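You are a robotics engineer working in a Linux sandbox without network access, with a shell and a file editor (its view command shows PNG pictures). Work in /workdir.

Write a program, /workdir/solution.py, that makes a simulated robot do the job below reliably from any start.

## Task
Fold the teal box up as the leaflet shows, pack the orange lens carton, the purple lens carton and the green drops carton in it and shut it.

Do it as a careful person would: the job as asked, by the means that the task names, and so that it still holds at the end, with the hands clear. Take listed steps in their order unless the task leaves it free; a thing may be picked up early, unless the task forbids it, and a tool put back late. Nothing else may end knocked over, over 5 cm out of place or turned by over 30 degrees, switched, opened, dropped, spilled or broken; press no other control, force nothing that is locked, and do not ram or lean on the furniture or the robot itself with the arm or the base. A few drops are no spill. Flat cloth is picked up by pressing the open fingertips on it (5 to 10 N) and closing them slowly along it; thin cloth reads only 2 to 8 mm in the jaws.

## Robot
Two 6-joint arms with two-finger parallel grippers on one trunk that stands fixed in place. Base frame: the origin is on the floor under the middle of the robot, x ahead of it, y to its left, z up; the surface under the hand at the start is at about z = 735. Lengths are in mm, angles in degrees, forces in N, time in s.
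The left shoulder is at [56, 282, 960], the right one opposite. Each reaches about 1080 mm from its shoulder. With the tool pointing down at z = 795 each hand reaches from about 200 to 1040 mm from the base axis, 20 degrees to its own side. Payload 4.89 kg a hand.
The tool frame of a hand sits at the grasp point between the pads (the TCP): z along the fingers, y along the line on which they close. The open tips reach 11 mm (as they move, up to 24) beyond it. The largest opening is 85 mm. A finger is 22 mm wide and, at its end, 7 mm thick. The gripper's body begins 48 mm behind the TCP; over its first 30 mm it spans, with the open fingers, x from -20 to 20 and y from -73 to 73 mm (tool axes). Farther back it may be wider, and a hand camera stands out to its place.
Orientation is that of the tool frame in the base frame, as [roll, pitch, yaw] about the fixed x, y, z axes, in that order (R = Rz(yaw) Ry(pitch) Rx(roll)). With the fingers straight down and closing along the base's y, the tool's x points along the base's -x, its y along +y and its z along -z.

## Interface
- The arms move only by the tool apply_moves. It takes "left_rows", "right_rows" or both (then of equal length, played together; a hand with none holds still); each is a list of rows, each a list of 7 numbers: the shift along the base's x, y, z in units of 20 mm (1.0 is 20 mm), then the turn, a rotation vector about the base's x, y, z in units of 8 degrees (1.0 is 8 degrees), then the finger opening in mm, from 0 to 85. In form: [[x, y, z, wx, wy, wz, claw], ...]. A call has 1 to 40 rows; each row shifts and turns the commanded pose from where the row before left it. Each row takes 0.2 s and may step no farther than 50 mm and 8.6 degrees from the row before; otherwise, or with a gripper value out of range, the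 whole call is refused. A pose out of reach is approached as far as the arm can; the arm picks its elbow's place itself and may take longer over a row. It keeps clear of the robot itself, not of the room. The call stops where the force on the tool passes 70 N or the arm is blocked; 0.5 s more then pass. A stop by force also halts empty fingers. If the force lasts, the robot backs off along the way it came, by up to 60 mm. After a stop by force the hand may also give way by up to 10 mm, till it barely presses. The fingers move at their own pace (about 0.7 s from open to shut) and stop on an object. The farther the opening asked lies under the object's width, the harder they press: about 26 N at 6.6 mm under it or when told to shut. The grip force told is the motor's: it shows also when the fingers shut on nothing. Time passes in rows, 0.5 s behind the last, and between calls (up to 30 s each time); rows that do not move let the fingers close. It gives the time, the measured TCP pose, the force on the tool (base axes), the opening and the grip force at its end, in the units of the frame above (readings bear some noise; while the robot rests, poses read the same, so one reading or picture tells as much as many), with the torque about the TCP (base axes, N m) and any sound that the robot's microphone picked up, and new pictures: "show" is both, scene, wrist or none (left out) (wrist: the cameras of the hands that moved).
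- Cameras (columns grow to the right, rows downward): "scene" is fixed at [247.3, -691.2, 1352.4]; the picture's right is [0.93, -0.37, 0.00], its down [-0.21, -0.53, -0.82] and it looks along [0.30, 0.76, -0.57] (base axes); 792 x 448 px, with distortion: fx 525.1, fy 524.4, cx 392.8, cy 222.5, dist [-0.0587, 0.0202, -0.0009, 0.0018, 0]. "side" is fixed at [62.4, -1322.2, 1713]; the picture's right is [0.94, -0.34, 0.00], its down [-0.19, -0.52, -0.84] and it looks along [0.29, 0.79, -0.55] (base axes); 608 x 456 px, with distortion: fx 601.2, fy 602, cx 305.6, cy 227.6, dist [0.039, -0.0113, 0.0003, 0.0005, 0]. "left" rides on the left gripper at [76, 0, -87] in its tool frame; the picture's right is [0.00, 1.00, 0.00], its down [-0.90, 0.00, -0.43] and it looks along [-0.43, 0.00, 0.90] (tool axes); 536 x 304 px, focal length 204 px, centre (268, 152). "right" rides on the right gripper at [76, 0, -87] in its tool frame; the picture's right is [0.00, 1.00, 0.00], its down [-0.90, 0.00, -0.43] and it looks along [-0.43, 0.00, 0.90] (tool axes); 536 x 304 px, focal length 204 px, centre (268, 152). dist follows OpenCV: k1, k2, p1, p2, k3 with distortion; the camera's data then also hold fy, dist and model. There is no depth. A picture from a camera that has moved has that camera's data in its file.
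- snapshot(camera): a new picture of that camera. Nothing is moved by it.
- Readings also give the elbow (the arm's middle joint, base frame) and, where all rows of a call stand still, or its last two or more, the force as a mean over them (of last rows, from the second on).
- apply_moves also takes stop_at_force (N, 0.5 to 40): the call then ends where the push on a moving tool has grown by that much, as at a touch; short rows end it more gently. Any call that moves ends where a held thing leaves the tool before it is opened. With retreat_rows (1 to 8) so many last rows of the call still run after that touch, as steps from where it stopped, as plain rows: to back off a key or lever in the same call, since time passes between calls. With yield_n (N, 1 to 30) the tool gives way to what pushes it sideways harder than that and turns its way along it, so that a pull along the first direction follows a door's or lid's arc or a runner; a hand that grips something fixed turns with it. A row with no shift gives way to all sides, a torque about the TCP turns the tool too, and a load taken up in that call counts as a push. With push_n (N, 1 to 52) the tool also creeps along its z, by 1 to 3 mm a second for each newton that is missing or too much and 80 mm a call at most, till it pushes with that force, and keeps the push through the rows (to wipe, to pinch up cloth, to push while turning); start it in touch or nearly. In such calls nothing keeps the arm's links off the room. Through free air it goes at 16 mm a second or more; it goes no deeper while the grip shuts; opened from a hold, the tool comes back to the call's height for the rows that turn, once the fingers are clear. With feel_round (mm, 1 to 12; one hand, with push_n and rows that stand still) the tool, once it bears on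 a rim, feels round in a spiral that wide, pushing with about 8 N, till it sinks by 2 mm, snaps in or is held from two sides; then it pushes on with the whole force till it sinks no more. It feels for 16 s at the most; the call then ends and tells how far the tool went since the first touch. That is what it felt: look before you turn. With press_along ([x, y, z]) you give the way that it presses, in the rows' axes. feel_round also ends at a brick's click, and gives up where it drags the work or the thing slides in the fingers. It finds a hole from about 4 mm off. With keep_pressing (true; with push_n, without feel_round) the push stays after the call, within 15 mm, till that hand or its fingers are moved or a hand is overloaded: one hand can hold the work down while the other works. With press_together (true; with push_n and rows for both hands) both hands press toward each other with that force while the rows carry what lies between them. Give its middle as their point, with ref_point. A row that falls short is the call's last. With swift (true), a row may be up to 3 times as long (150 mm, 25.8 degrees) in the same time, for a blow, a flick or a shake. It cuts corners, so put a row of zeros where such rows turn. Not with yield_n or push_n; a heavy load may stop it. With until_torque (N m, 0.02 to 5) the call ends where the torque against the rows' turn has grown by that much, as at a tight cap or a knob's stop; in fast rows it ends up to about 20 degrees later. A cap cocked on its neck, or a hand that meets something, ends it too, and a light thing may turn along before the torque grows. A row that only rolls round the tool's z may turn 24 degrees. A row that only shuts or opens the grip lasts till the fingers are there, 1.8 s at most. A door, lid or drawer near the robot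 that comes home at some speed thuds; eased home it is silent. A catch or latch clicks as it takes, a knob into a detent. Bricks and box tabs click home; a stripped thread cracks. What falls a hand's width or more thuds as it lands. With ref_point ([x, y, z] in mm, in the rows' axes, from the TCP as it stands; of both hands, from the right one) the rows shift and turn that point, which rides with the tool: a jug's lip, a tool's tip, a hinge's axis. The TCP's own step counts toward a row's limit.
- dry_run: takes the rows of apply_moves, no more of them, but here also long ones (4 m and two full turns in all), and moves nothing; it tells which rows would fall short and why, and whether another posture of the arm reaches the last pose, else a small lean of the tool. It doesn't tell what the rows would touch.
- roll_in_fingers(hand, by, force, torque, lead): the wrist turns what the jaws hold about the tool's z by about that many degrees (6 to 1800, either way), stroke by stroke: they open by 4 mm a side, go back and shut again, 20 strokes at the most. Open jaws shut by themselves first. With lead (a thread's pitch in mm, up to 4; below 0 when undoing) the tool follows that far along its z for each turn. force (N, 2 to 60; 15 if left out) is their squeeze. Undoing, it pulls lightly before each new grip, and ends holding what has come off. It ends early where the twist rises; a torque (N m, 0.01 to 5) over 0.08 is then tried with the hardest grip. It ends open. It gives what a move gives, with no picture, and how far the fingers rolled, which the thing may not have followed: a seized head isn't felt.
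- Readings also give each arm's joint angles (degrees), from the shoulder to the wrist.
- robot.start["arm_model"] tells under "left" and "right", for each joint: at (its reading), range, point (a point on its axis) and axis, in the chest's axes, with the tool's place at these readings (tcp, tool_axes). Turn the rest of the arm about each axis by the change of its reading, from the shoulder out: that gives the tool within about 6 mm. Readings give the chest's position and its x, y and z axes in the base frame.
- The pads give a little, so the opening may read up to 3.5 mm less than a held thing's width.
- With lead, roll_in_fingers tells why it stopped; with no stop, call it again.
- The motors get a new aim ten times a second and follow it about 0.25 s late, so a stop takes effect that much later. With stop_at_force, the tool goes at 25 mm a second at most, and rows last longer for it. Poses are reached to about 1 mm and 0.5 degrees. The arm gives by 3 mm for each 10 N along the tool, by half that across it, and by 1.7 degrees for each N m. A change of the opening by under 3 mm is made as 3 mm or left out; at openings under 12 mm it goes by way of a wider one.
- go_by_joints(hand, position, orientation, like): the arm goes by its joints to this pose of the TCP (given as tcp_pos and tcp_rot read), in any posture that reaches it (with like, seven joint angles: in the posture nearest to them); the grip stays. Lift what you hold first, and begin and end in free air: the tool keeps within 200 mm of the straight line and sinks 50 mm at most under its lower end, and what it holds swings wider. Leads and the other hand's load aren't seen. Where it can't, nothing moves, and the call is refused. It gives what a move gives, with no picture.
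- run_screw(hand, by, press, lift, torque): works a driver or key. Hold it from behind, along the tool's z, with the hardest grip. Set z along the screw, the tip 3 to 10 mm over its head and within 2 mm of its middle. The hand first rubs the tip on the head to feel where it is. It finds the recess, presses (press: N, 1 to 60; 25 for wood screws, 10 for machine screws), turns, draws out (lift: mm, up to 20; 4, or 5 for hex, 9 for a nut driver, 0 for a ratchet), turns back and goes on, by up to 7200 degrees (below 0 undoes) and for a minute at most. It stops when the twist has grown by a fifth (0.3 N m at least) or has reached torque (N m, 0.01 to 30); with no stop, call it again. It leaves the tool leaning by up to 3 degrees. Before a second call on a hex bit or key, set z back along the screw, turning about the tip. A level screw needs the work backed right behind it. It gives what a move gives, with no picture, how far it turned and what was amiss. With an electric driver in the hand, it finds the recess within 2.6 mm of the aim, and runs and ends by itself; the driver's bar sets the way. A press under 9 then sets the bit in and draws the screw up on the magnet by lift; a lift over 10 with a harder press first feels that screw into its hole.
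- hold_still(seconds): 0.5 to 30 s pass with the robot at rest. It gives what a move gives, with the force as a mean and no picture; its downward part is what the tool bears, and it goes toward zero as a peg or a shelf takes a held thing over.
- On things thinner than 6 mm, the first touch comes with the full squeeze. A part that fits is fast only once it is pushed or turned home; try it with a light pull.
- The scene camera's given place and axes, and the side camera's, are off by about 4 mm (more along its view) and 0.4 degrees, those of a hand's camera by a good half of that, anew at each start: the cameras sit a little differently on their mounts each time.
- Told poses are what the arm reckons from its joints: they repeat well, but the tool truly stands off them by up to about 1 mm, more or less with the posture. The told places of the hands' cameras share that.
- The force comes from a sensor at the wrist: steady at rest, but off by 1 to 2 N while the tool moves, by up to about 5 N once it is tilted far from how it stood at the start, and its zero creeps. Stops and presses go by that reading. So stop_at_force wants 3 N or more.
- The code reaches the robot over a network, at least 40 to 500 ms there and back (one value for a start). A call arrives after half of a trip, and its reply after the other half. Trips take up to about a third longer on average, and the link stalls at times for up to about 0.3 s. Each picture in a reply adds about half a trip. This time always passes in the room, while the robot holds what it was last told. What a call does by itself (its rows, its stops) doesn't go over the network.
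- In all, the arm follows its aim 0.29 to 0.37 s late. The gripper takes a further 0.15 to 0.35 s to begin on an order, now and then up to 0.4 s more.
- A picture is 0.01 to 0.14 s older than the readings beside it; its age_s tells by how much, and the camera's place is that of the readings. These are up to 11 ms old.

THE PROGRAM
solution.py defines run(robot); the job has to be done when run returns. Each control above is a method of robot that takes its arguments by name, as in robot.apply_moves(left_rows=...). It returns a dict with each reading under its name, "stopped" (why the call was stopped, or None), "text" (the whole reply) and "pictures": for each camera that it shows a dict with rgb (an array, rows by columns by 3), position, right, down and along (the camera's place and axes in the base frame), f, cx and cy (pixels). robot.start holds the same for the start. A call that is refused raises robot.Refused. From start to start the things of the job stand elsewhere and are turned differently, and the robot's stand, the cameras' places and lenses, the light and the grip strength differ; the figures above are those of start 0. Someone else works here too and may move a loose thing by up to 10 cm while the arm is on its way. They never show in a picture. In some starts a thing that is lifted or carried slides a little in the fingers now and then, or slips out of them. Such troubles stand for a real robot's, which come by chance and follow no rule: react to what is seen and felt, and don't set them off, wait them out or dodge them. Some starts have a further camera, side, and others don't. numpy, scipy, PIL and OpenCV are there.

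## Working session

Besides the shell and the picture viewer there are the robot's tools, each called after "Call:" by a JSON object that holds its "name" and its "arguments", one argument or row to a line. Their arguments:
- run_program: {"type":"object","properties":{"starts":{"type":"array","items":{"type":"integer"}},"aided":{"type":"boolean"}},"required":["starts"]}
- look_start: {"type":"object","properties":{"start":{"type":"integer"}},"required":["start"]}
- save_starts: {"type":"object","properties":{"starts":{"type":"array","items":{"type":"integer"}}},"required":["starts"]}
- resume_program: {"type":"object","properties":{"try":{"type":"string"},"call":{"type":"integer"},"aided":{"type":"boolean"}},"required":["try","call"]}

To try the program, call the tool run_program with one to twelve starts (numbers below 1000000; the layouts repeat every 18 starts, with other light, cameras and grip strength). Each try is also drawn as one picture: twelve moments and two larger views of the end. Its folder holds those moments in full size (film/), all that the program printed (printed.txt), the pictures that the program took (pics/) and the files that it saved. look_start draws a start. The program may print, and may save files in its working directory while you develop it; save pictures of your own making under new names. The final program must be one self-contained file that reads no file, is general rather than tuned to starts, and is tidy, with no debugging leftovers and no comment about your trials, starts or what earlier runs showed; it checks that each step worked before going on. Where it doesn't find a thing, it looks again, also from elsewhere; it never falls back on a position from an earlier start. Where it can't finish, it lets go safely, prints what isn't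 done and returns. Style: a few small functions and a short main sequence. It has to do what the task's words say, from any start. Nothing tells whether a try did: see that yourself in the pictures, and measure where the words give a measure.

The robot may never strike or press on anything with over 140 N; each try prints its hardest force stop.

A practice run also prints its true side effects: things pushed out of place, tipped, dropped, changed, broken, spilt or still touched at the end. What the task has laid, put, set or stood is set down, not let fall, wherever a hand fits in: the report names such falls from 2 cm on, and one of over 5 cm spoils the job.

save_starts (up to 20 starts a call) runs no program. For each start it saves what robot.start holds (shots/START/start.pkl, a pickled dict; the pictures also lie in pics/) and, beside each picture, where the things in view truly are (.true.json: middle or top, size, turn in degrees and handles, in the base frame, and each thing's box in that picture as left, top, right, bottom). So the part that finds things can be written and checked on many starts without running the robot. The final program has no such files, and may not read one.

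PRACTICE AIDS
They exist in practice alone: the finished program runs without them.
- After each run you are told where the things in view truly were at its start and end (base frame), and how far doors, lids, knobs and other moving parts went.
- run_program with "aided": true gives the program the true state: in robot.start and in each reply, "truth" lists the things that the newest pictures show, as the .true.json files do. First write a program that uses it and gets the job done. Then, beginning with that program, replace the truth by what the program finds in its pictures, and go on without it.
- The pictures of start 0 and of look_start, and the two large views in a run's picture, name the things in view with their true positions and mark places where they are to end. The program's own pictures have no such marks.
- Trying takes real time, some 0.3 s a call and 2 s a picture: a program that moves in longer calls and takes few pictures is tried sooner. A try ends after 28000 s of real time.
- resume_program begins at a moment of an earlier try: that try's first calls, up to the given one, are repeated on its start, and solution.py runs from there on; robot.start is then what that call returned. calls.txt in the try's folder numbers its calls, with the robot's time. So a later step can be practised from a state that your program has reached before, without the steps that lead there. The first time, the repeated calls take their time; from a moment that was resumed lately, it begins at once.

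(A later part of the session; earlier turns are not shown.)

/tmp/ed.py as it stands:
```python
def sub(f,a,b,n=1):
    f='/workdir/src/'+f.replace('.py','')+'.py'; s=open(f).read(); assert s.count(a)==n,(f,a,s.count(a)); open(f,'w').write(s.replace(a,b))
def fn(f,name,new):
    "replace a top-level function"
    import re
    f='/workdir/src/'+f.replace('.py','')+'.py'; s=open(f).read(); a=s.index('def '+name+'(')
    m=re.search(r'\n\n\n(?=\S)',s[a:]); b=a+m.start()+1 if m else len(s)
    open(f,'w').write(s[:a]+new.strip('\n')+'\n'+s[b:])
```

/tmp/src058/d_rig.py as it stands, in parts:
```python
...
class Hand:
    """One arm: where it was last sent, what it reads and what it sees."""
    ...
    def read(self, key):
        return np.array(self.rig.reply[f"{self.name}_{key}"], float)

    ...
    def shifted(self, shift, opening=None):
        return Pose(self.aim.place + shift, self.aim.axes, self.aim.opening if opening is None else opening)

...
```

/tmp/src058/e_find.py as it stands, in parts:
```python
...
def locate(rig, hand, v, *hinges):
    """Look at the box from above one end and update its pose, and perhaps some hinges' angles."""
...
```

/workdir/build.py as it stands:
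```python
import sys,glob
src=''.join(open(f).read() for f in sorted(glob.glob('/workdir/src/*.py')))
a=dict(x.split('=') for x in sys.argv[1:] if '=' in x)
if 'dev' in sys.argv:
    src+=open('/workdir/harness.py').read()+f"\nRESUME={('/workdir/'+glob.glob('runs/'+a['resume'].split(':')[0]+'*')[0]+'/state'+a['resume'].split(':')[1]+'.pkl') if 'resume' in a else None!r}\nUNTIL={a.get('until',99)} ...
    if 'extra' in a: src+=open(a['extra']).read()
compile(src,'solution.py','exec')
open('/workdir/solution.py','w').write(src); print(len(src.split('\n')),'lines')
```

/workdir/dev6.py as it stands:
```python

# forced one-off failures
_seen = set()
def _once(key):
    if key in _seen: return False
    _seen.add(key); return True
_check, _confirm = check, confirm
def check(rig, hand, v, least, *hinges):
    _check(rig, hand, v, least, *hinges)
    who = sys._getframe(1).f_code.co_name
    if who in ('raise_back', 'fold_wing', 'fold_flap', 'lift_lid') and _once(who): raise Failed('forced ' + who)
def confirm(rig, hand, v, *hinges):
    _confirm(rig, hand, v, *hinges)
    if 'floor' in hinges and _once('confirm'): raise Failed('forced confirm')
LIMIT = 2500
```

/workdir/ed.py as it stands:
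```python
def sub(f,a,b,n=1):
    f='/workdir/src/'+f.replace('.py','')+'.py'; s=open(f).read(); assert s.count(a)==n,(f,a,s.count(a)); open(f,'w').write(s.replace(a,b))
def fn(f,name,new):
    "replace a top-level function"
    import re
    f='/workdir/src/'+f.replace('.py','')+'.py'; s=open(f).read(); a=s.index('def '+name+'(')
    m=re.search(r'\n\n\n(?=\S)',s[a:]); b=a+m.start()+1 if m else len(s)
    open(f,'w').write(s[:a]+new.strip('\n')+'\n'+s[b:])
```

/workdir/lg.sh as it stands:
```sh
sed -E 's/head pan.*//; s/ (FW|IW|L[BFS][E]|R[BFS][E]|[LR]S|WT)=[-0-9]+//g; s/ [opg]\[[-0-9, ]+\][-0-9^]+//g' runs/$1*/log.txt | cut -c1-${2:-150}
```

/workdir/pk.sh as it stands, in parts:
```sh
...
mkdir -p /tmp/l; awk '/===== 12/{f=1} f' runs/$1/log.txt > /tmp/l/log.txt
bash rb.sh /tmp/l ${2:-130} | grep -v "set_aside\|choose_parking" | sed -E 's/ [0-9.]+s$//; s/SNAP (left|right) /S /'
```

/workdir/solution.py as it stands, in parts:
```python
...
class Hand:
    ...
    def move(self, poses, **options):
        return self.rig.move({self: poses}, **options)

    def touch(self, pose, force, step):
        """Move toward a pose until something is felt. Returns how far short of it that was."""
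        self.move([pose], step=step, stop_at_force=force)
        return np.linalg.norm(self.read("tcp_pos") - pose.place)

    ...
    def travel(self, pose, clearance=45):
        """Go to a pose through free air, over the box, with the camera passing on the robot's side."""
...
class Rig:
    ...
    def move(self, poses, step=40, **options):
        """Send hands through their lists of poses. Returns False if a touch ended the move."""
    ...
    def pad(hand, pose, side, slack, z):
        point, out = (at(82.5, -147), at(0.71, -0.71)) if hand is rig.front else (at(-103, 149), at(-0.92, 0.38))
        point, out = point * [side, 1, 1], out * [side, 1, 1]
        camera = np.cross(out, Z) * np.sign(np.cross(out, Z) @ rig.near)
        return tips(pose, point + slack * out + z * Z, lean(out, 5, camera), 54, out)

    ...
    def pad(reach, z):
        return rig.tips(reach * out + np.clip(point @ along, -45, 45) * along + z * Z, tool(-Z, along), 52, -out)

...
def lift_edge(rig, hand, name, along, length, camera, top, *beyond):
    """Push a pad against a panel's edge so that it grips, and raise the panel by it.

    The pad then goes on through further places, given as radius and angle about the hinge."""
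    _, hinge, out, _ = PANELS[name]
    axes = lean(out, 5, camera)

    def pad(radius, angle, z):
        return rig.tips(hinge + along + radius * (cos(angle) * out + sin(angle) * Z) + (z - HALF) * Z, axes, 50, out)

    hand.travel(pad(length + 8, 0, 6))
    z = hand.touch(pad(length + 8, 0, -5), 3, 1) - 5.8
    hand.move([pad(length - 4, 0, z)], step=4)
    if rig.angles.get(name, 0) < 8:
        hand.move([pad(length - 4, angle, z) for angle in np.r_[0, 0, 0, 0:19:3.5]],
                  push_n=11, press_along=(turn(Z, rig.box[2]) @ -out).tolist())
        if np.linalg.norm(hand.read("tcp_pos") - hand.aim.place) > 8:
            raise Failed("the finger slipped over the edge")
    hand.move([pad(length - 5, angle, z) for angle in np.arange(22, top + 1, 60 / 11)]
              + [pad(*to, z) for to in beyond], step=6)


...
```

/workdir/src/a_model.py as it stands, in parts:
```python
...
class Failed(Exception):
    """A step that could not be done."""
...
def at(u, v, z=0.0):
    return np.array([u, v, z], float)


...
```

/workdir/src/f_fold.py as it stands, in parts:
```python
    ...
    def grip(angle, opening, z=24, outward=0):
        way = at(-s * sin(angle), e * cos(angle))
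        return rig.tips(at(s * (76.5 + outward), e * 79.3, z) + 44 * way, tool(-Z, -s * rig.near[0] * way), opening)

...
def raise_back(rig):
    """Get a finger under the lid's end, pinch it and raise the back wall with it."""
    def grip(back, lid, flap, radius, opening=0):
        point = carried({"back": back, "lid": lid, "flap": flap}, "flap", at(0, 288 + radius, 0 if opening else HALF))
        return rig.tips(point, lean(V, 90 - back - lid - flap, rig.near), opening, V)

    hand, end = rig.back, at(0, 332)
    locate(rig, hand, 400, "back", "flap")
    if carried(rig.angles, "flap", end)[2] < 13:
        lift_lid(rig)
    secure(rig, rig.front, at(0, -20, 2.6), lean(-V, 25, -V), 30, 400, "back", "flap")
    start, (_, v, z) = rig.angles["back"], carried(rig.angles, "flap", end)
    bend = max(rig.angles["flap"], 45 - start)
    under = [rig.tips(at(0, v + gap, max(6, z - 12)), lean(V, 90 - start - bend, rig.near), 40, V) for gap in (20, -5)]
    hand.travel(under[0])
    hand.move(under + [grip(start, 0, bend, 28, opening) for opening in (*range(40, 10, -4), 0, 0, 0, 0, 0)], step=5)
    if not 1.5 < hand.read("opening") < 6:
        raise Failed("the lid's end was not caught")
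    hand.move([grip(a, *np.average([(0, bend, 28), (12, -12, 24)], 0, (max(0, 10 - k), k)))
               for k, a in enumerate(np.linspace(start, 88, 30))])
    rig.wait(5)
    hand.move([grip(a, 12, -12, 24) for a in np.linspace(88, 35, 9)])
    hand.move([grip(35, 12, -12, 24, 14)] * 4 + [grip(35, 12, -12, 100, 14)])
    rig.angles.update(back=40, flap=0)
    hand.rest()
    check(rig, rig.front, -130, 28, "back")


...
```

```bash
cd /workdir && bash lg.sh 064 140 | grep -E 'SNAP|fit_box|###' | tail -32; ls runs/064_start8/pics | tail -12
```

```text
227 SNAP left [443.0, -26.0, 737.0] 0.0 LF=26
      fit_box [444.5 -23.8   0.1] q1.00 back=0.1 flap=27.4 2.5s
233 SNAP left [444.0, -26.0, 736.0] 0.0 LF=26
      fit_box [444.5 -23.7   0.1] q1.00 back=0.0 flap=27.6 1.7s
243 SNAP right [444.0, -25.0, 736.0] 1.0 BW=40
      fit_box [445.5 -24.7   0.5] q0.73 back=42.5 2.2s
### Could not raise the back wall: forced raise_back
250 SNAP left [444.0, -25.0, 736.0] 1.0 BW=40
251 SNAP right [444.0, -25.0, 736.0] 1.0 BW=40
253 SNAP left [444.0, -25.0, 736.0] 1.0
254 SNAP right [444.0, -25.0, 736.0] 1.0
      fit_box [446.4 -24.1   0.7] q0.71  7.3s
256 SNAP left [444.0, -25.0, 736.0] 1.0 BW=40
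      fit_box [446.8 -74.5   0.4] q0.01 back=134.1 flap=0.0 2.1s
### Could not raise the back wall: the box was not where it had been seen
263 SNAP left [444.0, -25.0, 736.0] 1.0 BW=40
264 SNAP right [444.0, -25.0, 736.0] 1.0 BW=40
266 SNAP left [444.0, -25.0, 736.0] 1.0
267 SNAP right [444.0, -25.0, 736.0] 1.0
      fit_box [446.2 -24.4   0.8] q0.71  7.9s
269 SNAP left [444.0, -25.0, 736.0] 1.0 BW=40
      fit_box [446.9 -74.    0.6] q0.01 back=166.0 flap=0.0 1.9s
### Could not raise the back wall: the box was not where it had been seen
276 SNAP left [444.0, -25.0, 736.0] 1.0 BW=40
277 SNAP right [444.0, -25.0, 736.0] 1.0 BW=40
279 SNAP left [444.0, -25.0, 736.0] 1.0
280 SNAP right [444.0, -25.0, 736.0] 1.0
      fit_box [445.7 -25.4   0.8] q0.68  4.9s
282 SNAP left [444.0, -25.0, 736.0] 1.0 BW=40
      fit_box [446.5 -74.5   0.3] q0.01 back=157.9 flap=-0.0 1.9s
### Could not raise the back wall: the box was not where it had been seen
### Not done: raise the back wall
313_left.json
313_left.png
320_left.json
320_left.png
321_right.json
321_right.png
323_left.json
323_left.png
324_right.json
324_right.png
326_left.json
326_left.png
```

```bash
cd /workdir && python3 - <<'E'
exec(open('/workdir/ed.py').read())
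sub('f_fold','''    hand, end = rig.back, at(0, 332)
    locate(rig, hand, 400, "back", "flap")
''','''    hand, end = rig.back, at(0, 332)
    if "back" in rig.angles:
        locate(rig, rig.front, -130, "back")
        if rig.angles["back"] > 28:
            return
    locate(rig, hand, 400, "back", "flap")
''')
E
cat >> dev6.py <<'E'
_seen.add('lift_lid')
_move = Hand.move
def _hm(self, poses, **k):
    if len(poses) == 30 and sys._getframe(1).f_code.co_name == 'raise_back' and _once('slip'):
        _move(self, poses[:21]); self.grip(14); _move(self, [self.shifted(-70 * self.aim.axes[:, 2])], step=30)
        raise Failed('forced slip')
    return _move(self, poses, **k)
Hand.move = _hm
E
python3 build.py dev resume=063_start8:195 extra=dev6.py
```

```text
1457 lines
```

Call:
{"name": "resume_program", "arguments": {
  "try": "063_start8",
  "call": 195,
  "aided": true
}}

```text
start 8: the program ran to its end; ended at 1655 s after 345 calls; force stops 2, the hardest at 70 N; side effects: none; picture: runs/065_start8/film.png
truly, at the start (base frame, mm): teal box middle [421.0, 273.0, 736.0], turned 11.0 degrees; orange lens carton middle [353.0, 0.0, 744.0], turned -80.0 degrees; teal box inside top [420.0, 274.0, 738.0], turned 11.0 degrees; purple lens carton middle [476.0, -10.0, 744.0], turned -34.0 degrees; green drops carton middle [481.0, -116.0, 744.0], turned 47.0 degrees; box leaflet middle [756.0, 395.0, 868.0], turned -80.0 degrees; teal box right back ear middle [501.0, 398.0, 736.0], turned to 0.0 degrees (shut 90.0, open 0.0); teal box right lid wing middle [469.0, 501.0, 736.0], turned to 0.0 degrees (shut 90.0, open 0.0); teal box right side middle [522.0, 293.0, 736.0], turned to -0.0 degrees (shut 90.0, open 0.0); teal box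 back wall middle [399.0, 379.0, 736.0], turned to -0.0 degrees (shut 90.0, open 0.0); teal box lid middle [379.0, 480.0, 736.0], turned to 0.0 degrees (shut 90.0, open 0.0); teal box inner wall middle [454.0, 108.0, 736.0], turned to -0.0 degrees (shut 90.0, open 0.0); teal box wall top middle [448.0, 137.0, 736.0], turned to -0.0 degrees (shut 90.0, open 0.0); teal box lid flap middle [360.0, 576.0, 736.0], turned to 0.0 degrees (shut 90.0, open 0.0); teal box right front ear middle [543.0, 187.0, 736.0], turned to -0.0 degrees (shut 90.0, open 0.0); teal box front wall middle [442.0, 167.0, 736.0], turned to -0.0 degrees (shut 90.0, open 0.0)
truly, at the end (base frame, mm): teal box middle [450.0, -19.0, 736.0], turned -1.0 degrees; orange lens carton middle [493.0, -38.0, 747.0], turned -92.0 degrees; teal box inside top [450.0, -17.0, 738.0], turned -1.0 degrees; purple lens carton middle [432.0, -36.0, 747.0], turned 89.0 degrees; green drops carton middle [451.0, 35.0, 747.0], turned -1.0 degrees; box leaflet middle [756.0, 395.0, 868.0], turned -80.0 degrees; teal box wall top middle [449.0, -97.0, 789.0], turned to 91.1 degrees (shut 90.0, open 0.0); teal box front wall middle [449.0, -101.0, 763.0], turned to 89.5 degrees (shut 90.0, open 0.0); teal box lid flap middle [449.0, -89.0, 767.0], turned to 87.1 degrees (shut 90.0, open 0.0); teal box inner wall middle [449.0, -93.0, 763.0], turned to 88.1 degrees (shut 90.0, open 0.0); teal box right back ear middle [498.0, 59.0, 763.0], turned to 89.5 degrees (shut 90.0, open 0.0); teal box back wall middle [451.0, 64.0, 763.0], turned to 87.6 degrees (shut 90.0, open 0.0); teal box right lid wing middle [521.0, -16.0, 769.0], turned to 93.1 degrees (shut 90.0, open 0.0); teal box right side middle [527.0, -20.0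, 763.0], turned to 89.3 degrees (shut 90.0, open 0.0); teal box lid middle [450.0, -12.0, 789.0], turned to 92.7 degrees (shut 90.0, open 0.0); teal box left back ear middle [403.0, 60.0, 763.0], turned to 89.5 degrees (shut 90.0, open 0.0)
truly, parts that move: teal box right back ear turns from 90 (shut) to 0 (open) degrees: 0 at the start, 0 to 90 on the way, 89.5 at the end; teal box right lid wing turns from 90 (shut) to 0 (open) degrees: 0 at the start, 0 to 157 on the way, 93.1 at the end; teal box right side turns from 90 (shut) to 0 (open) degrees: -0 at the start, -0 to 89.7 on the way, 89.3 at the end; teal box back wall turns from 90 (shut) to 0 (open) degrees: -0 at the start, -1.5 to 90.5 on the way, 87.6 at the end; teal box lid turns from 90 (shut) to 0 (open) degrees: 0 at the start, -2.8 to 92.7 on the way, 92.7 at the end; teal box inner wall turns from 90 (shut) to 0 (open) degrees: -0 at the start, -0 to 88.1 on the way, 88.1 at the end; teal box wall top turns from 90 (shut) to 0 (open) degrees: -0 at the start, -0 to 94.3 on the way, 91.1 at the end; teal box lid flap turns from 90 (shut) to 0 (open) degrees: 0 at the start, -10.4 to 104.2 on the way, 87.1 at the end
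Could not raise the back wall: forced slip
Could not raise the back wall: forced raise_back
Could not fold one wing of the lid: forced confirm
Could not fold one wing of the lid: forced fold_wing
Could not fold one wing of the lid: stopped in row 10 (left hand): the force on the tool passed its limit at 70 N (the readings are from after the stop); the co
Could not fold one wing of the lid: stopped in row 10 (left hand): the force on the tool passed its limit at 70 N (the readings are from after the stop); the co
Could not fold the lid's flap: forced fold_flap
done
```

```bash
cd /workdir; nproc; uptime; bash lg.sh 065 170 | awk '/forced fold_wing/{p=1} /===== 10/{p=0} p' | grep -vE 'survey|travel<rest' | head -80
```

```text
2
 23:12:42 up 18:15,  0 users,  load average: 0.20, 0.13, 0.10
### Could not fold one wing of the lid: forced fold_wing
309 t973 _hm:1455 l[-12.9 541.7 260.4] F[-0.8  0.4  0.3] g85.2 e0.7 
310 t975 _hm:1455 r[-29.2 183.5  83.3] F[ 2.2  0.4 -0.2] g6.0 e0.0 
311 t976 _hm:1455 r[-28.9 145.8 129.1] F[2.5 0.8 0.1] g6.0 e0.9 
312 t982 _hm:1455 r[  -1.6 -507.   258.9] F[-0.   0.2 -0.1] g84.8 e1.2 
315 SNAP left [447.0, -20.0, 736.0] -1.0 BW=26 LF=2 RLW=92
316 SNAP right [447.0, -20.0, 736.0] -1.0 BW=26 LF=2 RLW=92
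318 SNAP left [447.0, -20.0, 736.0] -1.0 BW=26 LF=2 RLW=92
319 SNAP right [447.0, -20.0, 736.0] -1.0 BW=26 LF=2 RLW=92
      fit_box [448.5 -20.3  -0.5] q0.79  8.0s
320 t1008 _hm:1455 r[-30.2 186.5  83.4] F[ 2.  -0.3  0.7] g0.0/24 e0.5 
321 t1012 _hm:1455 r[-30.2 214.   14.6] F[1.9 0.2 0.5] g0.0/23 e0.5 
322 t1013 _hm:1455 r[-29.9 214.    6.2] F[2.4 0.5 1.2] g0.0/23 e9.6 TOUCH
323 t1015 _hm:1455 r[-29.9 214.    5.4] F[-4.2 -2.6 39.9] g0.0/23 e1.2 
324 t1021 _hm:1455 l[  0.7 274.4 151.2] F[-0.5  0.1  1.1] g85.2 e1.6 
325 SNAP left [447.0, -12.0, 771.0] -1.0 BW=25 LF=2 RLW=92
      fit_box [447.4 -17.4  -0.6] q0.99 floor=21.5 flap=2.9 1.9s
326 t1026 _hm:1455 l[101.7 229.9  37.6] F[-0.6 -1.   0.9] g52.0 e29.1 stopped in row 10 (left hand): the force on the tool passed its limit at 70 N (the readings are from
327 t1031 _hm:1455 l[-13.1 542.9 258.2] F[-0.7 -0.4  0.5] g85.2 e2.0 
328 t1033 _hm:1455 r[-28.8 211.   34.7] F[ 2.3 -0.3 -0.4] g0.0/23 e1.8 
329 t1036 _hm:1455 r[-29.  183.9  83.6] F[ 2.1  0.5 -0.3] g0.0/23 e0.5 
### Could not fold one wing of the lid: stopped in row 10 (left hand): the force on the tool passed its limit at 70 N (the readings are from after the stop); the commande
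330 t1038 _hm:1455 l[-13.2 542.8 260.2] F[-0.5 -0.3  0.2] g85.2 e0.6 
331 t1040 _hm:1455 r[-28.7 184.1  83.5] F[ 2.1  0.6 -0.2] g6.0 e0.1 
332 t1042 _hm:1455 r[-28.8 145.7 129.8] F[ 2.4  0.5 -0.2] g6.0 e0.7 
333 t1047 _hm:1455 r[  -1.9 -507.1  260.1] F[-0.2  0.1 -0.7] g85.2 e0.8 
336 SNAP left [447.0, -20.0, 736.0] -1.0 BW=25 LF=3 RLW=92
337 SNAP right [447.0, -20.0, 736.0] -1.0 BW=25 LF=3 RLW=92
339 SNAP left [447.0, -20.0, 736.0] -1.0 BW=25 LF=3 RLW=92
340 SNAP right [447.0, -20.0, 736.0] -1.0 BW=25 LF=3 RLW=92
      fit_box [448.7 -19.8  -0.3] q0.74  5.7s
341 t1073 _hm:1455 r[-29.8 186.   84.4] F[ 2.3 -0.4  0.3] g0.0/23 e0.5 
342 t1076 _hm:1455 r[-29.8 214.2  14.5] F[ 2.2 -0.2  0.6] g0.0/22 e0.3 
343 t1078 _hm:1455 r[-29.8 214.5   6. ] F[2.3 1.  1.6] g0.0/22 e9.3 TOUCH
344 t1080 _hm:1455 r[-29.9 214.3   5.3] F[-4.2 -3.  39.9] g0.0/21 e1.0 
345 t1086 _hm:1455 l[  0.  273.2 151.8] F[-0.5 -0.5  0.2] g85.2 e1.1 
346 SNAP left [447.0, -11.0, 771.0] -1.0 BW=25 LF=3 RLW=92
      fit_box [447.5 -17.   -0.6] q0.97 floor=22.4 flap=3.9 2.4s
347 t1091 _hm:1455 l[103.1 230.2  37. ] F[-0.2 -0.2  4.8] g55.6 e28.0 stopped in row 10 (left hand): the force on the tool passed its limit at 70 N (the readings are from
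348 t1097 _hm:1455 l[-13.7 542.  259.7] F[-0.8 -0.2  0.1] g85.2 e0.8 
349 t1098 _hm:1455 r[-28.9 211.4  34.2] F[2.4 0.7 0.1] g0.0/22 e2.2 
350 t1101 _hm:1455 r[-30.  183.9  84.5] F[ 2.5  0.1 -0.1] g0.0/22 e0.5 
### Could not fold one wing of the lid: stopped in row 10 (left hand): the force on the tool passed its limit at 70 N (the readings are from after the stop); the commande
351 t1103 _hm:1455 l[-13.5 542.  259.6] F[0.3 0.  0.6] g85.2 e0.7 
352 t1105 _hm:1455 r[-30.  184.2  84.4] F[ 2.3  0.3 -0.4] g6.0 e0.0 
353 t1107 _hm:1455 r[-29.6 145.2 130.2] F[2.  0.6 0.1] g6.0 e0.2 
354 t1112 _hm:1455 r[  -2.2 -507.6  260.9] F[-0.1  0.8 -0.7] g84.8 e1.1 
357 SNAP left [447.0, -20.0, 736.0] -1.0 BW=25 LF=4 RLW=92
358 SNAP right [447.0, -20.0, 736.0] -1.0 BW=25 LF=4 RLW=92
360 SNAP left [447.0, -20.0, 736.0] -1.0 BW=25 LF=4 RLW=92
361 SNAP right [447.0, -20.0, 736.0] -1.0 BW=25 LF=4 RLW=92
      fit_box [449.  -19.4  -0.1] q0.82  4.2s
362 t1138 _hm:1455 r[-30.  185.6  85.8] F[2.3 0.4 0.7] g0.0/22 e0.6 
363 t1142 _hm:1455 r[-29.9 213.8  14.4] F[2.3 0.4 0.3] g0.0/22 e0.7 
364 t1143 _hm:1455 r[-29.7 215.2   6.2] F[2.8 0.3 1.1] g0.0/22 e9.5 TOUCH
365 t1145 _hm:1455 r[-30.  215.1   5. ] F[-4.  -3.  39.5] g0.0/22 e1.5 
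366 t1151 _hm:1455 l[  0.4 274.1 151.9] F[-0.9  0.2  0.6] g85.2 e0.8 
367 SNAP left [447.0, -11.0, 771.0] -1.0 BW=25 LF=4 RLW=92
      fit_box [447.7 -16.8  -0.6] q0.99 floor=22.0 flap=5.0 2.6s
368 t1158 _hm:1455 l[101.  230.3  10.2] F[0.7 0.3 3.7] g56.0 e1.6 
369 t1160 _hm:1455 l[101.6 229.8   6.5] F[0.7 1.2 3.1] g56.0 e8.3 TOUCH
370 t1163 _hm:1455 l[ 87.5 229.9   6.1] F[ 0.9 -0.1  4.2] g57.2 e0.3 
371 t1167 _hm:1455 l[ 41.  229.7  36.3] F[ 0.3 -0.8  0.7] g50.8 e2.9 
372 t1171 _hm:1455 l[ 34.8 229.4  18.3] F[ 2.5 -1.4  1.7] g14.4 e1.5 
373 wait l[ 34.7 229.5  18.2] F[ 2.4 -1.   1.8] g14.0 e1.5 | r[-29.9 212.7   5.1] F[-2.9 -1.8 39.9] g0.0/22 e1.3
374 t1179 _hm:1455 l[ 59.1 229.5  35.9] F[ 0.4 -0.3  0.2] g13.6 e2.3 
375 t1181 _hm:1455 l[ 71.3 229.6 105.8] F[-0.1 -0.1 -0.5] g13.6 e2.3 
376 t1183 _hm:1455 l[ -0.3 273.9 152.1] F[-0.7  0.2  0.6] g85.2 e0.5 
377 SNAP left [447.0, -11.0, 771.0] -1.0 BW=25 LF=4 RLW=94
      fit_box [447.7 -17.   -0.6] q1.00 ('wing', 1)=95.9 2.0s
378 t1191 _hm:1455 l[-14.  542.2 260.9] F[-0.5 -0.5  0.3] g85.2 e0.9 
379 t1192 _hm:1455 r[-30.3 211.9  17.6] F[1.9 0.  0. ] g0.0/22 e18.6 
380 t1196 _hm:1455 r[-30.8 182.2  85.8] F[1.9 0.7 0.2] g0.0/22 e0.4 
```

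```bash
cd /workdir && bash lg.sh 065 170 | grep -E 'fit_box.*=|###|SNAP.*BW' | sed -E 's/, 736.0//; s/ [0-9.]+s$//; s/^ +fit_box//; s/^[0-9]+ SNAP [a-z]+ //' | uniq | grep -B1 -E 'q[01]|###' | grep -v '^--' | cut -c1-100 | head -70
```

```text
 [443.8 -24.4   0.1] q0.94 back=-0.1 flap=-1.0
 [443.9 -24.1   0.1] q0.98 flap=2.2
 [444.2 -24.3   0.1] q0.99 flap=27.3
 [444.6 -24.1   0.1] q1.00 back=-0.1 flap=26.8
### Could not raise the back wall: forced slip
[444.0, -25.0] 0.0 BW=16 LID=-3
 [444.7 -24.8   0.4] q0.72 back=16.3
 [445.2 -23.9   0.4] q0.94 back=14.0 flap=6.2
[444.0, -25.0] 0.0 BW=16 LID=-3 LF=7
 [445.2 -23.5   0.3] q0.92 back=14.3 flap=5.9
[446.0, -24.0] 0.0 BW=40
 [446.6 -24.1   0.2] q0.71 back=42.8
### Could not raise the back wall: forced raise_back
[446.0, -24.0] 0.0 BW=40
 [446.8 -24.1   0.1] q0.72 back=43.0
[446.0, -11.0, 772.0] -1.0 BW=26
 [446.8 -17.8  -0.6] q0.98 floor=20.9 flap=2.0
### Could not fold one wing of the lid: forced confirm
[446.0, -12.0, 771.0] -1.0 BW=25
 [447.2 -17.6  -0.6] q0.99 floor=21.3 flap=1.8
[447.0, -12.0, 771.0] -1.0 BW=25 LF=2 RLW=92
 [446.9 -17.4  -0.6] q0.98 ('wing', 1)=93.9
### Could not fold one wing of the lid: forced fold_wing
[447.0, -12.0, 771.0] -1.0 BW=25 LF=2 RLW=92
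 [447.4 -17.4  -0.6] q0.99 floor=21.5 flap=2.9
### Could not fold one wing of the lid: stopped in row 10 (left hand): the force on the tool passed 
[447.0, -11.0, 771.0] -1.0 BW=25 LF=3 RLW=92
 [447.5 -17.   -0.6] q0.97 floor=22.4 flap=3.9
### Could not fold one wing of the lid: stopped in row 10 (left hand): the force on the tool passed 
[447.0, -11.0, 771.0] -1.0 BW=25 LF=4 RLW=92
 [447.7 -16.8  -0.6] q0.99 floor=22.0 flap=5.0
[447.0, -11.0, 771.0] -1.0 BW=25 LF=4 RLW=94
 [447.7 -17.   -0.6] q1.00 ('wing', 1)=95.9
[447.0, -13.0, 768.0] -1.0 BW=22 LF=4 RLW=94
 [448.8 -16.8  -0.5] q0.98 floor=19.6 flap=5.4
[448.0, -12.0, 768.0] -1.0 BW=22 LLW=92 LF=4 RLW=94
 [449.2 -16.3  -0.6] q0.97 ('wing', -1)=93.1
[448.0, -12.0, 769.0] -1.0 BW=23 LLW=92 LF=4 RLW=94
 [448.8 -16.2  -0.6] q0.96 floor=21.1 flap=7.2
[449.0, -12.0, 769.0] -1.0 BW=23 LLW=92 LF=55 RLW=94
 [449.7 -16.2  -0.6] q0.97 flap=56.4
### Could not fold the lid's flap: forced fold_flap
[449.0, -12.0, 769.0] -1.0 BW=24 LLW=91 LF=54 RLW=94
 [449.9 -16.4  -0.6] q0.97 floor=21.0 flap=56.3
[449.0, -12.0, 769.0] -1.0 BW=24 LLW=91 LF=55 RLW=94
 [450.3 -15.9  -0.5] q0.97 flap=56.7
[449.0, -19.0] -1.0 BW=24 LLW=91 RLW=94
 [450.  -18.8  -0.6] q0.80 back=22.7
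[449.0, -19.0] -1.0 BW=24 LLW=91 RLW=94
 [450.  -18.8  -0.6] q0.82 back=23.3
[449.0, -19.0] -1.0 BW=24 LLW=91 LF=55 RLW=94
 [450.1 -18.8  -0.6] q0.78 back=23.5
[449.0, -19.0] -1.0 BW=24 LLW=91 RLW=94
 [450.1 -18.8  -0.5] q0.84 back=23.3
[450.0, -19.0] -1.0 BW=88 LID=93 LF=87 RLW=93
### done
```

```bash
cd /workdir && python3 - <<'E'
exec(open('/workdir/ed.py').read())
sub('f_fold','''    hand.travel(pad(length + 8, 0, 6))
    z = hand.touch(pad(length + 8, 0, -5), 3, 1) - 5.8
    hand.move([pad(length - 4, 0, z)], step=4)
    if rig.angles.get(name, 0) < 8:
        hand.move([pad(length - 4, angle, z) for angle in np.r_[0, 0, 0, 0:19:3.5]],''','''    start = rig.angles.get(name, 0)
    reach = length - (4 if start < 60 else 24)
    hand.travel(pad(reach + 12, 0, 6))
    z = hand.touch(pad(reach + 12, 0, -5), 3, 1) - 5.8
    hand.move([pad(reach, 0, z)], step=4)
    if start < 8:
        hand.move([pad(reach, angle, z) for angle in np.r_[0, 0, 0, 0:19:3.5]],''')
E
python3 build.py && awk 'length>120{print FILENAME": "FNR}' solution.py; python3 -m pyflakes solution.py 2>&1 | head; python3 - <<'E'
import ast,re
s=open('/workdir/solution.py').read();t=ast.parse(s)
names=[n.name for n in ast.walk(t) if isinstance(n,(ast.FunctionDef,ast.ClassDef))]+[x.id for n in t.body if isinstance(n,ast.Assign) for y in n.targets for x in ast.walk(y) if isinstance(x,ast.Name)]+[a.asname or a.name for n in t.body if isinstance(n,(ast.Import,ast.ImportFrom)) for a in n.names]
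print('unused:',[n for n in set(names) if len(re.findall(r'\b'+n+r'\b',s))<2])
print('dups:',[n for n in set(x.name for x in t.body if isinstance(x,ast.FunctionDef)) if [x.name for x in t.body if isinstance(x,ast.FunctionDef)].count(n)>1])
print([l for l in s.split('\n') if re.search(r'\bopen\(|pickle|truth|log\(',l)])
E
rm -rf /tmp/src066; cp -r src /tmp/src066; cat src/b_vision.py src/c_place.py
```

```text
1345 lines
python3.13: No module named pyflakes
unused: ['run']
dups: []
['        shade = np.log(cv2.GaussianBlur(view.rgb, (0, 0), 1.0) + 0.1)']
# ---------------------------------------------------------------- seeing

class View:
    """A hand camera's picture, balanced so that the table is white."""

    def __init__(self, picture, mount):
        rgb = picture["rgb"].astype(np.float32)
        pixels = rgb[::3, ::3].reshape(-1, 3)
        pixels = pixels[np.ptp(pixels, axis=1) < 0.3 * pixels.max(1)]
        light, level = pixels.sum(1), np.percentile(pixels.sum(1), 85)
        self.rgb = rgb / np.median(pixels[(light > 0.75 * level) & (light <= level)], 0)
        smooth = cv2.GaussianBlur(self.rgb, (0, 0), 0.7)
        self.hue, strength, light = cv2.split(cv2.cvtColor(smooth, cv2.COLOR_RGB2HSV))
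        self.chroma = strength * light
        self.teal = (abs(wrap(self.hue - TEAL)) < 20) & (strength > 0.33) & (self.chroma > 0.07)
        self.dark = (light < 0.4) & ~self.teal
        enclosed = binary_fill_holes(binary_closing(self.teal, np.ones((5, 5))))
        self.evidence = np.select([self.teal | enclosed, self.dark], [1, 0], -1).astype(np.float32)
        self.place = np.array(picture["position"], float)
        self.axes = np.array([picture["right"], picture["down"], picture["along"]], float)
        self.f, self.centre = picture["f"], np.array([picture["cx"], picture["cy"]]) - 0.5
        self.mount = mount    # how the camera truly sits: a shift in mm and a turn in mrad

    def project(self, points, mount=None):
        mount = self.mount if mount is None else mount
        local = (points - self.place) @ self.axes.T
        local = local + mount[:3] + np.cross(mount[3:] / 1000, local)
        return self.f * local[..., :2] / np.maximum(local[..., 2:], 10) + self.centre

    def ground(self, pixels, z):
        rays = np.c_[(pixels - self.centre) / self.f, np.ones(len(pixels))] @ self.axes
        return self.place + rays * (z - self.place[2]) / np.minimum(rays[:, 2:], -0.05)

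    def cover(self, polygons):
        mask = np.zeros(self.teal.shape, np.uint8)
        for corners in polygons:
            cv2.fillPoly(mask, [np.rint(16 * self.project(corners)).astype(np.int32)], 1, shift=4)
        return mask


def sample(image, pixels, outside=0.0):
    pixels = pixels.astype(np.float32)
    return cv2.remap(image.astype(np.float32), pixels[..., 0], pixels[..., 1], cv2.INTER_LINEAR,
                     borderMode=cv2.BORDER_CONSTANT, borderValue=outside)


def silhouette(view, angles, pose):
    """Points of the box's expected outline in a view: panel, flat place, pixel, outward normal."""
    moves, mask = folded(angles), view.cover(outlines(angles, pose).values())
    viewer = turn(Z, -pose[2]) @ (view.place - [pose[0], pose[1], TABLE])
    for name in PANELS:
        rotation, shift = moves[name]
        flat, along = rim(PANELS[name][3], 5)
        flat[:, 2] += HALF * np.sign((rotation.T @ (viewer - shift))[2] - HALF)
        pixels, ahead = (view.project(placed(p @ rotation.T + shift, pose)) for p in (flat, flat + along))
        normals = (ahead - pixels)[:, ::-1] * [1, -1]
        normals /= np.linalg.norm(normals, axis=1, keepdims=True) + 1e-9
        for way in (normals, -normals):
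            probes = pixels[:, None] + way[:, None] * np.array([3, 5.5, -2.5, -5])[:, None]
            covered = sample(mask, probes, 0.5)
            keep = (covered[:, :2].max(1) < 0.1) & (covered[:, 2:].min(1) > 0.9)
            if keep.any():
                yield name, flat[keep], pixels[keep], way[keep]


def find_edges(view, pixels, normals, reach):
    """How far along each normal teal turns into table (nan where it doesn't), and which are unhidden."""
    steps = np.arange(-reach - 4, reach + 4.1, 0.5)
    probes = pixels[:, None] + normals[:, None] * steps[:, None]
    teal = sample(np.maximum(view.rgb[..., 1] - view.rgb[..., 0], 0), probes)
    dark = sample(view.dark, probes, 1.0)
    offsets = np.full(len(pixels), np.nan)
    for i, line in enumerate(teal):
        k = 8 + np.argmax(np.convolve(line, [-1] * 8 + [0] + [1] * 8, "valid"))
        inner, outer = line[k - 8:k - 4].mean(), line[k + 5:k + 9].mean()
        if inner > 0.08 and outer < 0.35 * inner and dark[i, k + 4:k + 9].max() < 0.5:
            offsets[i] = steps[k - 4] - 0.25 + 0.5 * np.clip((line[k - 4:k + 5] - outer) / (inner - outer), 0, 1).sum()
    return offsets, dark[:, abs(steps) <= 4].max(1) < 0.5


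def fit_box(views, angles, pose, free=(), calibrate=False):
    """Fit the pose, the free hinges and perhaps the camera's mount to the teal outline.

    Returns the pose, the angles, the mount and the share of the outline that is where it should be."""
    start = np.r_[pose, [angles[name] for name in free], views[0].mount, 0.0]
    spread = np.r_[100, 100, 50, [30] * len(free), np.repeat([0.8, 1.5], 3) * (1 if calibrate else 1e-4), 0.5]

    def unpack(x):
        return x[:3], {**angles, **dict(zip(free, x[3:-7]))}, x[-7:-1]

    def misses(x, matches):
        now, bent, mount = unpack(x)
        moves = folded(bent)
        return np.concatenate([[0.0]] + [
            ((view.project(placed(flat @ moves[name][0].T + moves[name][1], now), mount) - seen) * way).sum(1) + x[-1]
            for view, name, flat, seen, way in matches])

    x = start
    for reach in (12, 7, 3, 3):
        matches, expected = [], 0
        for view in views:
            for name, flat, pixels, way in silhouette(view, unpack(x)[1], x[:3]):
                offsets, unhidden = find_edges(view, pixels, way, reach)
                ok = np.isfinite(offsets)
                matches.append((view, name, flat[ok], (pixels + way * offsets[:, None])[ok], way[ok]))
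                expected += (unhidden | ok).sum()
        x = start + spread * least_squares(
            lambda d: np.r_[misses(start + spread * d, matches), 0.5 * d], (x - start) / spread,
            loss="cauchy", f_scale=reach / 5, x_scale="jac", max_nfev=12).x
    return (*unpack(x), (abs(misses(x, matches)) < 1.2).sum() / max(expected, 40))


def search_box(views, angles):
    """The box's pose and the quality of its fit, wherever it lies in these views."""
    shape = outlines(angles, (0, 0, 0)).values()
    points = np.concatenate([c.mean(0) + (c - c.mean(0)) * share for c in shape for share in (0.4, 0.9)])
    maps = [cv2.GaussianBlur(view.evidence, (0, 0), 3) for view in views]
    places = np.mgrid[200:1000:14, -500:600:14, 0:1].reshape(3, -1).T.astype(float)
    places = places[sum(sample(m, v.project(places + TABLE * Z)[None])[0] for v, m in zip(views, maps)) > 0]
    if not len(places):
        return None, 0.0
    guesses = []
    for yaw in range(-180, 180, 5):
        trial = places[:, None] + points @ turn(Z, yaw).T
        score = sum(sample(m, v.project(trial)).sum(1) for v, m in zip(views, maps))
        guesses.append((score.max(), (*places[score.argmax(), :2], yaw)))
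    peaks = [guess for k, guess in enumerate(guesses) if guess == max(guesses[(k + j) % 72] for j in range(-4, 5))]
    fits = [fit_box(views, angles, guess) for _, guess in sorted(peaks)[-3:]]
    pose, _, _, quality = max(fits, key=lambda fit: fit[3])
    return pose, quality


def coverage(view, angles, pose):
    """How many pixels of teal the box would cover in a view, less those of the table."""
    return (view.cover(outlines(angles, pose).values()) * view.evidence).sum()


class Patch:
    """A patch of a carton's colour in a view."""

    def __init__(self, view, shown, blob):
        self.view, self.pixels = view, np.argwhere(blob & (shown > 0.5))[:, ::-1]
        low, high = self.pixels.min(0), self.pixels.max(0) + 2 * MARGIN
        self.origin, window = low - MARGIN, np.s_[low[1]:high[1], low[0]:high[0]]
        self.shown, self.teal, self.unhidden = (np.pad(image, MARGIN)[window] for image in
                                                (shown, view.teal & (shown < 0.5), ~view.dark | (shown > 0.5)))

    def draw(self, points):
        """The share of each pixel that these points' hull covers, and its area beyond the patch's window."""
        hull = cv2.convexHull(np.float32(self.view.project(points) - self.origin))
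        drawn = np.zeros(4 * np.array(self.shown.shape), np.uint8)
        cv2.fillConvexPoly(drawn, np.rint(64 * hull + 24).astype(np.int32), 255, shift=4)
        drawn = cv2.resize(drawn, self.shown.shape[::-1], interpolation=cv2.INTER_AREA) / np.float32(255)
        return drawn, max(0, cv2.contourArea(hull) - drawn.sum())

    def match(self, corners):
        """How well a carton with these corners and a white label fits the patch, and what share of it shows."""
        (drawn, amiss), top = self.draw(corners), corners[4:]
        if (self.view.place - top[0]) @ (top[0] - corners[0]) > 0:
            label, _ = self.draw(np.concatenate([top[:2] + share * (top[3] - top[0]) for share in (0.08, 0.38)]))
            drawn, amiss = drawn - label, amiss + (label * self.teal).sum()
        visible = (drawn * self.unhidden).sum()
        return 2 * (drawn * self.shown).sum() / (visible + amiss + self.shown.sum()), visible / (drawn.sum() + 1)


def find_patches(view, carton):
    """The largest patches of a carton's colour in a view."""
    shown = np.clip(view.chroma / carton.chroma - 0.5, 0, 1) * (abs(wrap(view.hue - carton.hue)) < 22)
    shown = cv2.morphologyEx(shown.astype(np.float32), cv2.MORPH_CLOSE, np.ones((3, 3)))
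    _, blobs, stats, _ = cv2.connectedComponentsWithStats(cv2.dilate(np.uint8(shown > 0.5), np.ones((9, 9))))
    areas = stats[:, cv2.CC_STAT_AREA]
    return [Patch(view, shown, blobs == k) for k in 1 + np.argsort(-areas[1:])[:3] if 400 < areas[k] < 40000]


def climb(rating, x, sizes):
    """From x, the nearest peak of a rating, sought in steps of these sizes."""
    for size in sizes:
        x = minimize(lambda x: -rating(x), x, method="Nelder-Mead", options=dict(
            initial_simplex=x + size * np.eye(len(x) + 1, len(x)), xatol=size / 10, fatol=0.001)).x
    return x


def find_carton(view, carton, bottom=0.0):
    """The pose of a carton that lies flat, either side up, and how well that matches the view, from 0 to 1."""
    upright, best = block(carton) + bottom * Z, (None, 0.0)
    ways = (upright, 0), (upright, 180), (upright[::-1], 0)
    for patch, (corners, flip) in product(find_patches(view, carton), ways):
        def rating(pose):
            return patch.match(placed(corners, pose))[0]

        middle, (a, b), yaw = cv2.minAreaRect(np.float32(view.ground(patch.pixels, TABLE + upright[4, 2])[:, :2]))
        guess = np.array([*middle, yaw + 90 * (a < b) + flip])
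        pose = climb(rating, max((guess + turn(Z, guess[2]) @ (v * V) for v in range(-12, 13, 3)), key=rating), (6, 2))
        best = max(best, (pose, np.prod(patch.match(placed(corners, pose)))), key=lambda found: found[1])
    return best


def best_sighting(views, carton, bottom=0.0):
    return max((find_carton(view, carton, bottom) for view in views), key=lambda found: found[1])


def find_tilted(views, carton, pose):
    """A carton's middle and axes, however it lies, from close views of its rough pose."""
    def size(patch):
        return (np.linalg.norm(patch.view.ground(patch.pixels, TABLE + 25)[:, :2] - pose[:2], axis=1) < 80).sum()

    patches = [max(patches, key=size) for view in views if (patches := find_patches(view, carton))]
    patches = [patch for patch in patches if size(patch) > 250]
    if len(patches) < 2:
        raise Failed(f"the {carton.name} was not where it had been seen")
    corners = block(carton) - carton.size[2] / 2 * Z

    def rating(x):
        points = x[:3] + corners @ turn(x[3:], 1).T
        return np.mean([patch.match(points)[0] for patch in patches]) + 0.01 * min(0, points[:, 2].min() - TABLE)

    sights = [np.array([p.view.ground(p.pixels, TABLE + z).mean(0) for p in patches]) for z in range(10, 130, 4)]
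    surface, fits = min(sights, key=lambda points: points.std(0).sum()).mean(0), []
    for roll in range(0, 360, 45):
        turns = Rotation.from_euler("xyz", list(product([roll], range(-80, 81, 20), range(0, 360, 15))), True)
        middles = surface - 10 * Z - turns.apply(7 * V) * (cos(roll) > 0.5)
        fits.append(climb(rating, max(np.c_[middles, turns.as_rotvec(degrees=True)], key=rating), [8]))
    x = climb(rating, max(fits, key=rating), (6, 3))
    return x[:3], turn(x[3:], 1)


# ---------------------------------------------------------------- making room

def room_map(views, things):
    """For each cell of the table, the distance to anything but these things: a rim, a wall, the leaflet."""
    plain = np.zeros(CELLS.shape[:2], bool)
    cluttered = plain.copy()
    for view in views:
        fingers = view.dark.astype(np.uint8)
        fingers[:int(view.centre[1]) + 20] = 0
        hidden = cv2.dilate(fingers, np.ones((23, 23), np.uint8)) > 0
        own = cv2.dilate(view.cover(things), np.ones((17, 17), np.uint8)) > 0
        shade = np.log(cv2.GaussianBlur(view.rgb, (0, 0), 1.0) + 0.1)
        contrast = cv2.morphologyEx(shade, cv2.MORPH_GRADIENT, np.ones((5, 5), np.uint8)).max(2)
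        pixels = view.project(CELLS)
        plain |= sample(~hidden, pixels) > 0.9
        cluttered |= sample(((contrast > 0.2) | view.dark | view.teal) & ~own & ~hidden, pixels) > 0.3
    free = np.pad(plain & ~cluttered, 1).astype(np.uint8)
    _, labels, stats, _ = cv2.connectedComponentsWithStats(cv2.morphologyEx(free, cv2.MORPH_OPEN, np.ones((25, 25))))
    table = labels == 1 + stats[1:, cv2.CC_STAT_AREA].argmax()
    return CELL * cv2.distanceTransform(table.astype(np.uint8), cv2.DIST_L2, 5)[1:-1, 1:-1]


def room_at(room, points):
    return sample(room, (points[..., 1::-1] - CELLS[0, 0, 1::-1]) / CELL)


def strain(name, points, margin=0):
    """By how much these points lie outside the comfortable reach of an arm."""
    distance = np.linalg.norm(points[..., :2] - ARM_BASE[name], axis=-1)
    across = -np.sign(ARM_BASE[name][1]) * points[..., 1]
    return np.maximum(0, abs(distance - MID_REACH) - 260 + margin) + 2 * np.maximum(0, across - 200)


def roles(yaw):
    """The names of the front hand and the back hand."""
    return ("right", "left") if cos(yaw) > 0 else ("left", "right")


def choose_workplace(room, box):
    """Where to fold: square to the robot, with room all round and within reach of both arms."""
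    yaw = 0 if cos(box[2]) > 0 else 180
    front, back = roles(yaw)
    places = np.mgrid[350:850:10, -200:300:10, TABLE:TABLE + 1].reshape(3, -1).T[:, None]
    ahead = turn(Z, yaw) @ V
    needed = np.array([u * U + v * ahead for u in range(-150, 201, 25) for v in range(-240, 381, 20)])
    cost = np.maximum(0, 30 - room_at(room, places + needed)).reshape(len(places), 15, -1).max(2).sum(1)
    for name, works in ((front, [(-120, 0), (120, 0), (0, -230), (0, 215)]),
                        (back, [(-110, 230), (110, 230), (0, 340)])):
        cost += 2 * strain(name, places + [u * U + v * ahead for u, v in works]).sum(1)
    cost += 0.05 * np.linalg.norm(places[:, 0, :2] - (at(480, 0) - 30 * ahead)[:2], axis=1)
    return np.array([*places[cost.argmin(), 0, :2], yaw])


def trail(start, end):
    """The table's cells that the flat box covers on its way between two poses, or that the hands need there."""
    mask = np.zeros(CELLS.shape[:2], np.uint8)
    shapes = [placed(np.array([at(-165, -250), at(165, -250), at(165, 385), at(-165, 385)]), end)]
    for share in np.linspace(0, 1, 12):
        shapes += outlines({}, start + share * np.r_[end[:2] - start[:2], wrap(end[2] - start[2])]).values()
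    for corners in shapes:
        cv2.fillPoly(mask, [np.rint((corners[:, 1::-1] - CELLS[0, 0, 1::-1]) / CELL).astype(np.int32)], 1)
    return CELL * cv2.distanceTransform(1 - mask, cv2.DIST_L2, 5)


def choose_parking(room, clear, name, carton, others, workplace):
    """A free place for a carton, off the box's trail and within reach of that arm."""
    cost = 3 * strain(name, CELLS, 60) + 0.15 * np.linalg.norm(CELLS[..., :2] - carton[:2], axis=-1)
    cost += np.maximum(0, 140 - room) + 3 * np.maximum(0, 100 - room)
    cost += np.maximum(0, 110 - clear) + 5 * np.maximum(0, 60 - clear)
    cost += 0.1 * np.linalg.norm(CELLS[..., :2] - workplace[:2], axis=-1)
    for other in others:
        cost += 5 * np.maximum(0, 120 - np.linalg.norm(CELLS[..., :2] - other[:2], axis=-1))
    return np.r_[CELLS.reshape(-1, 3)[cost.argmin(), :2], 90]
```

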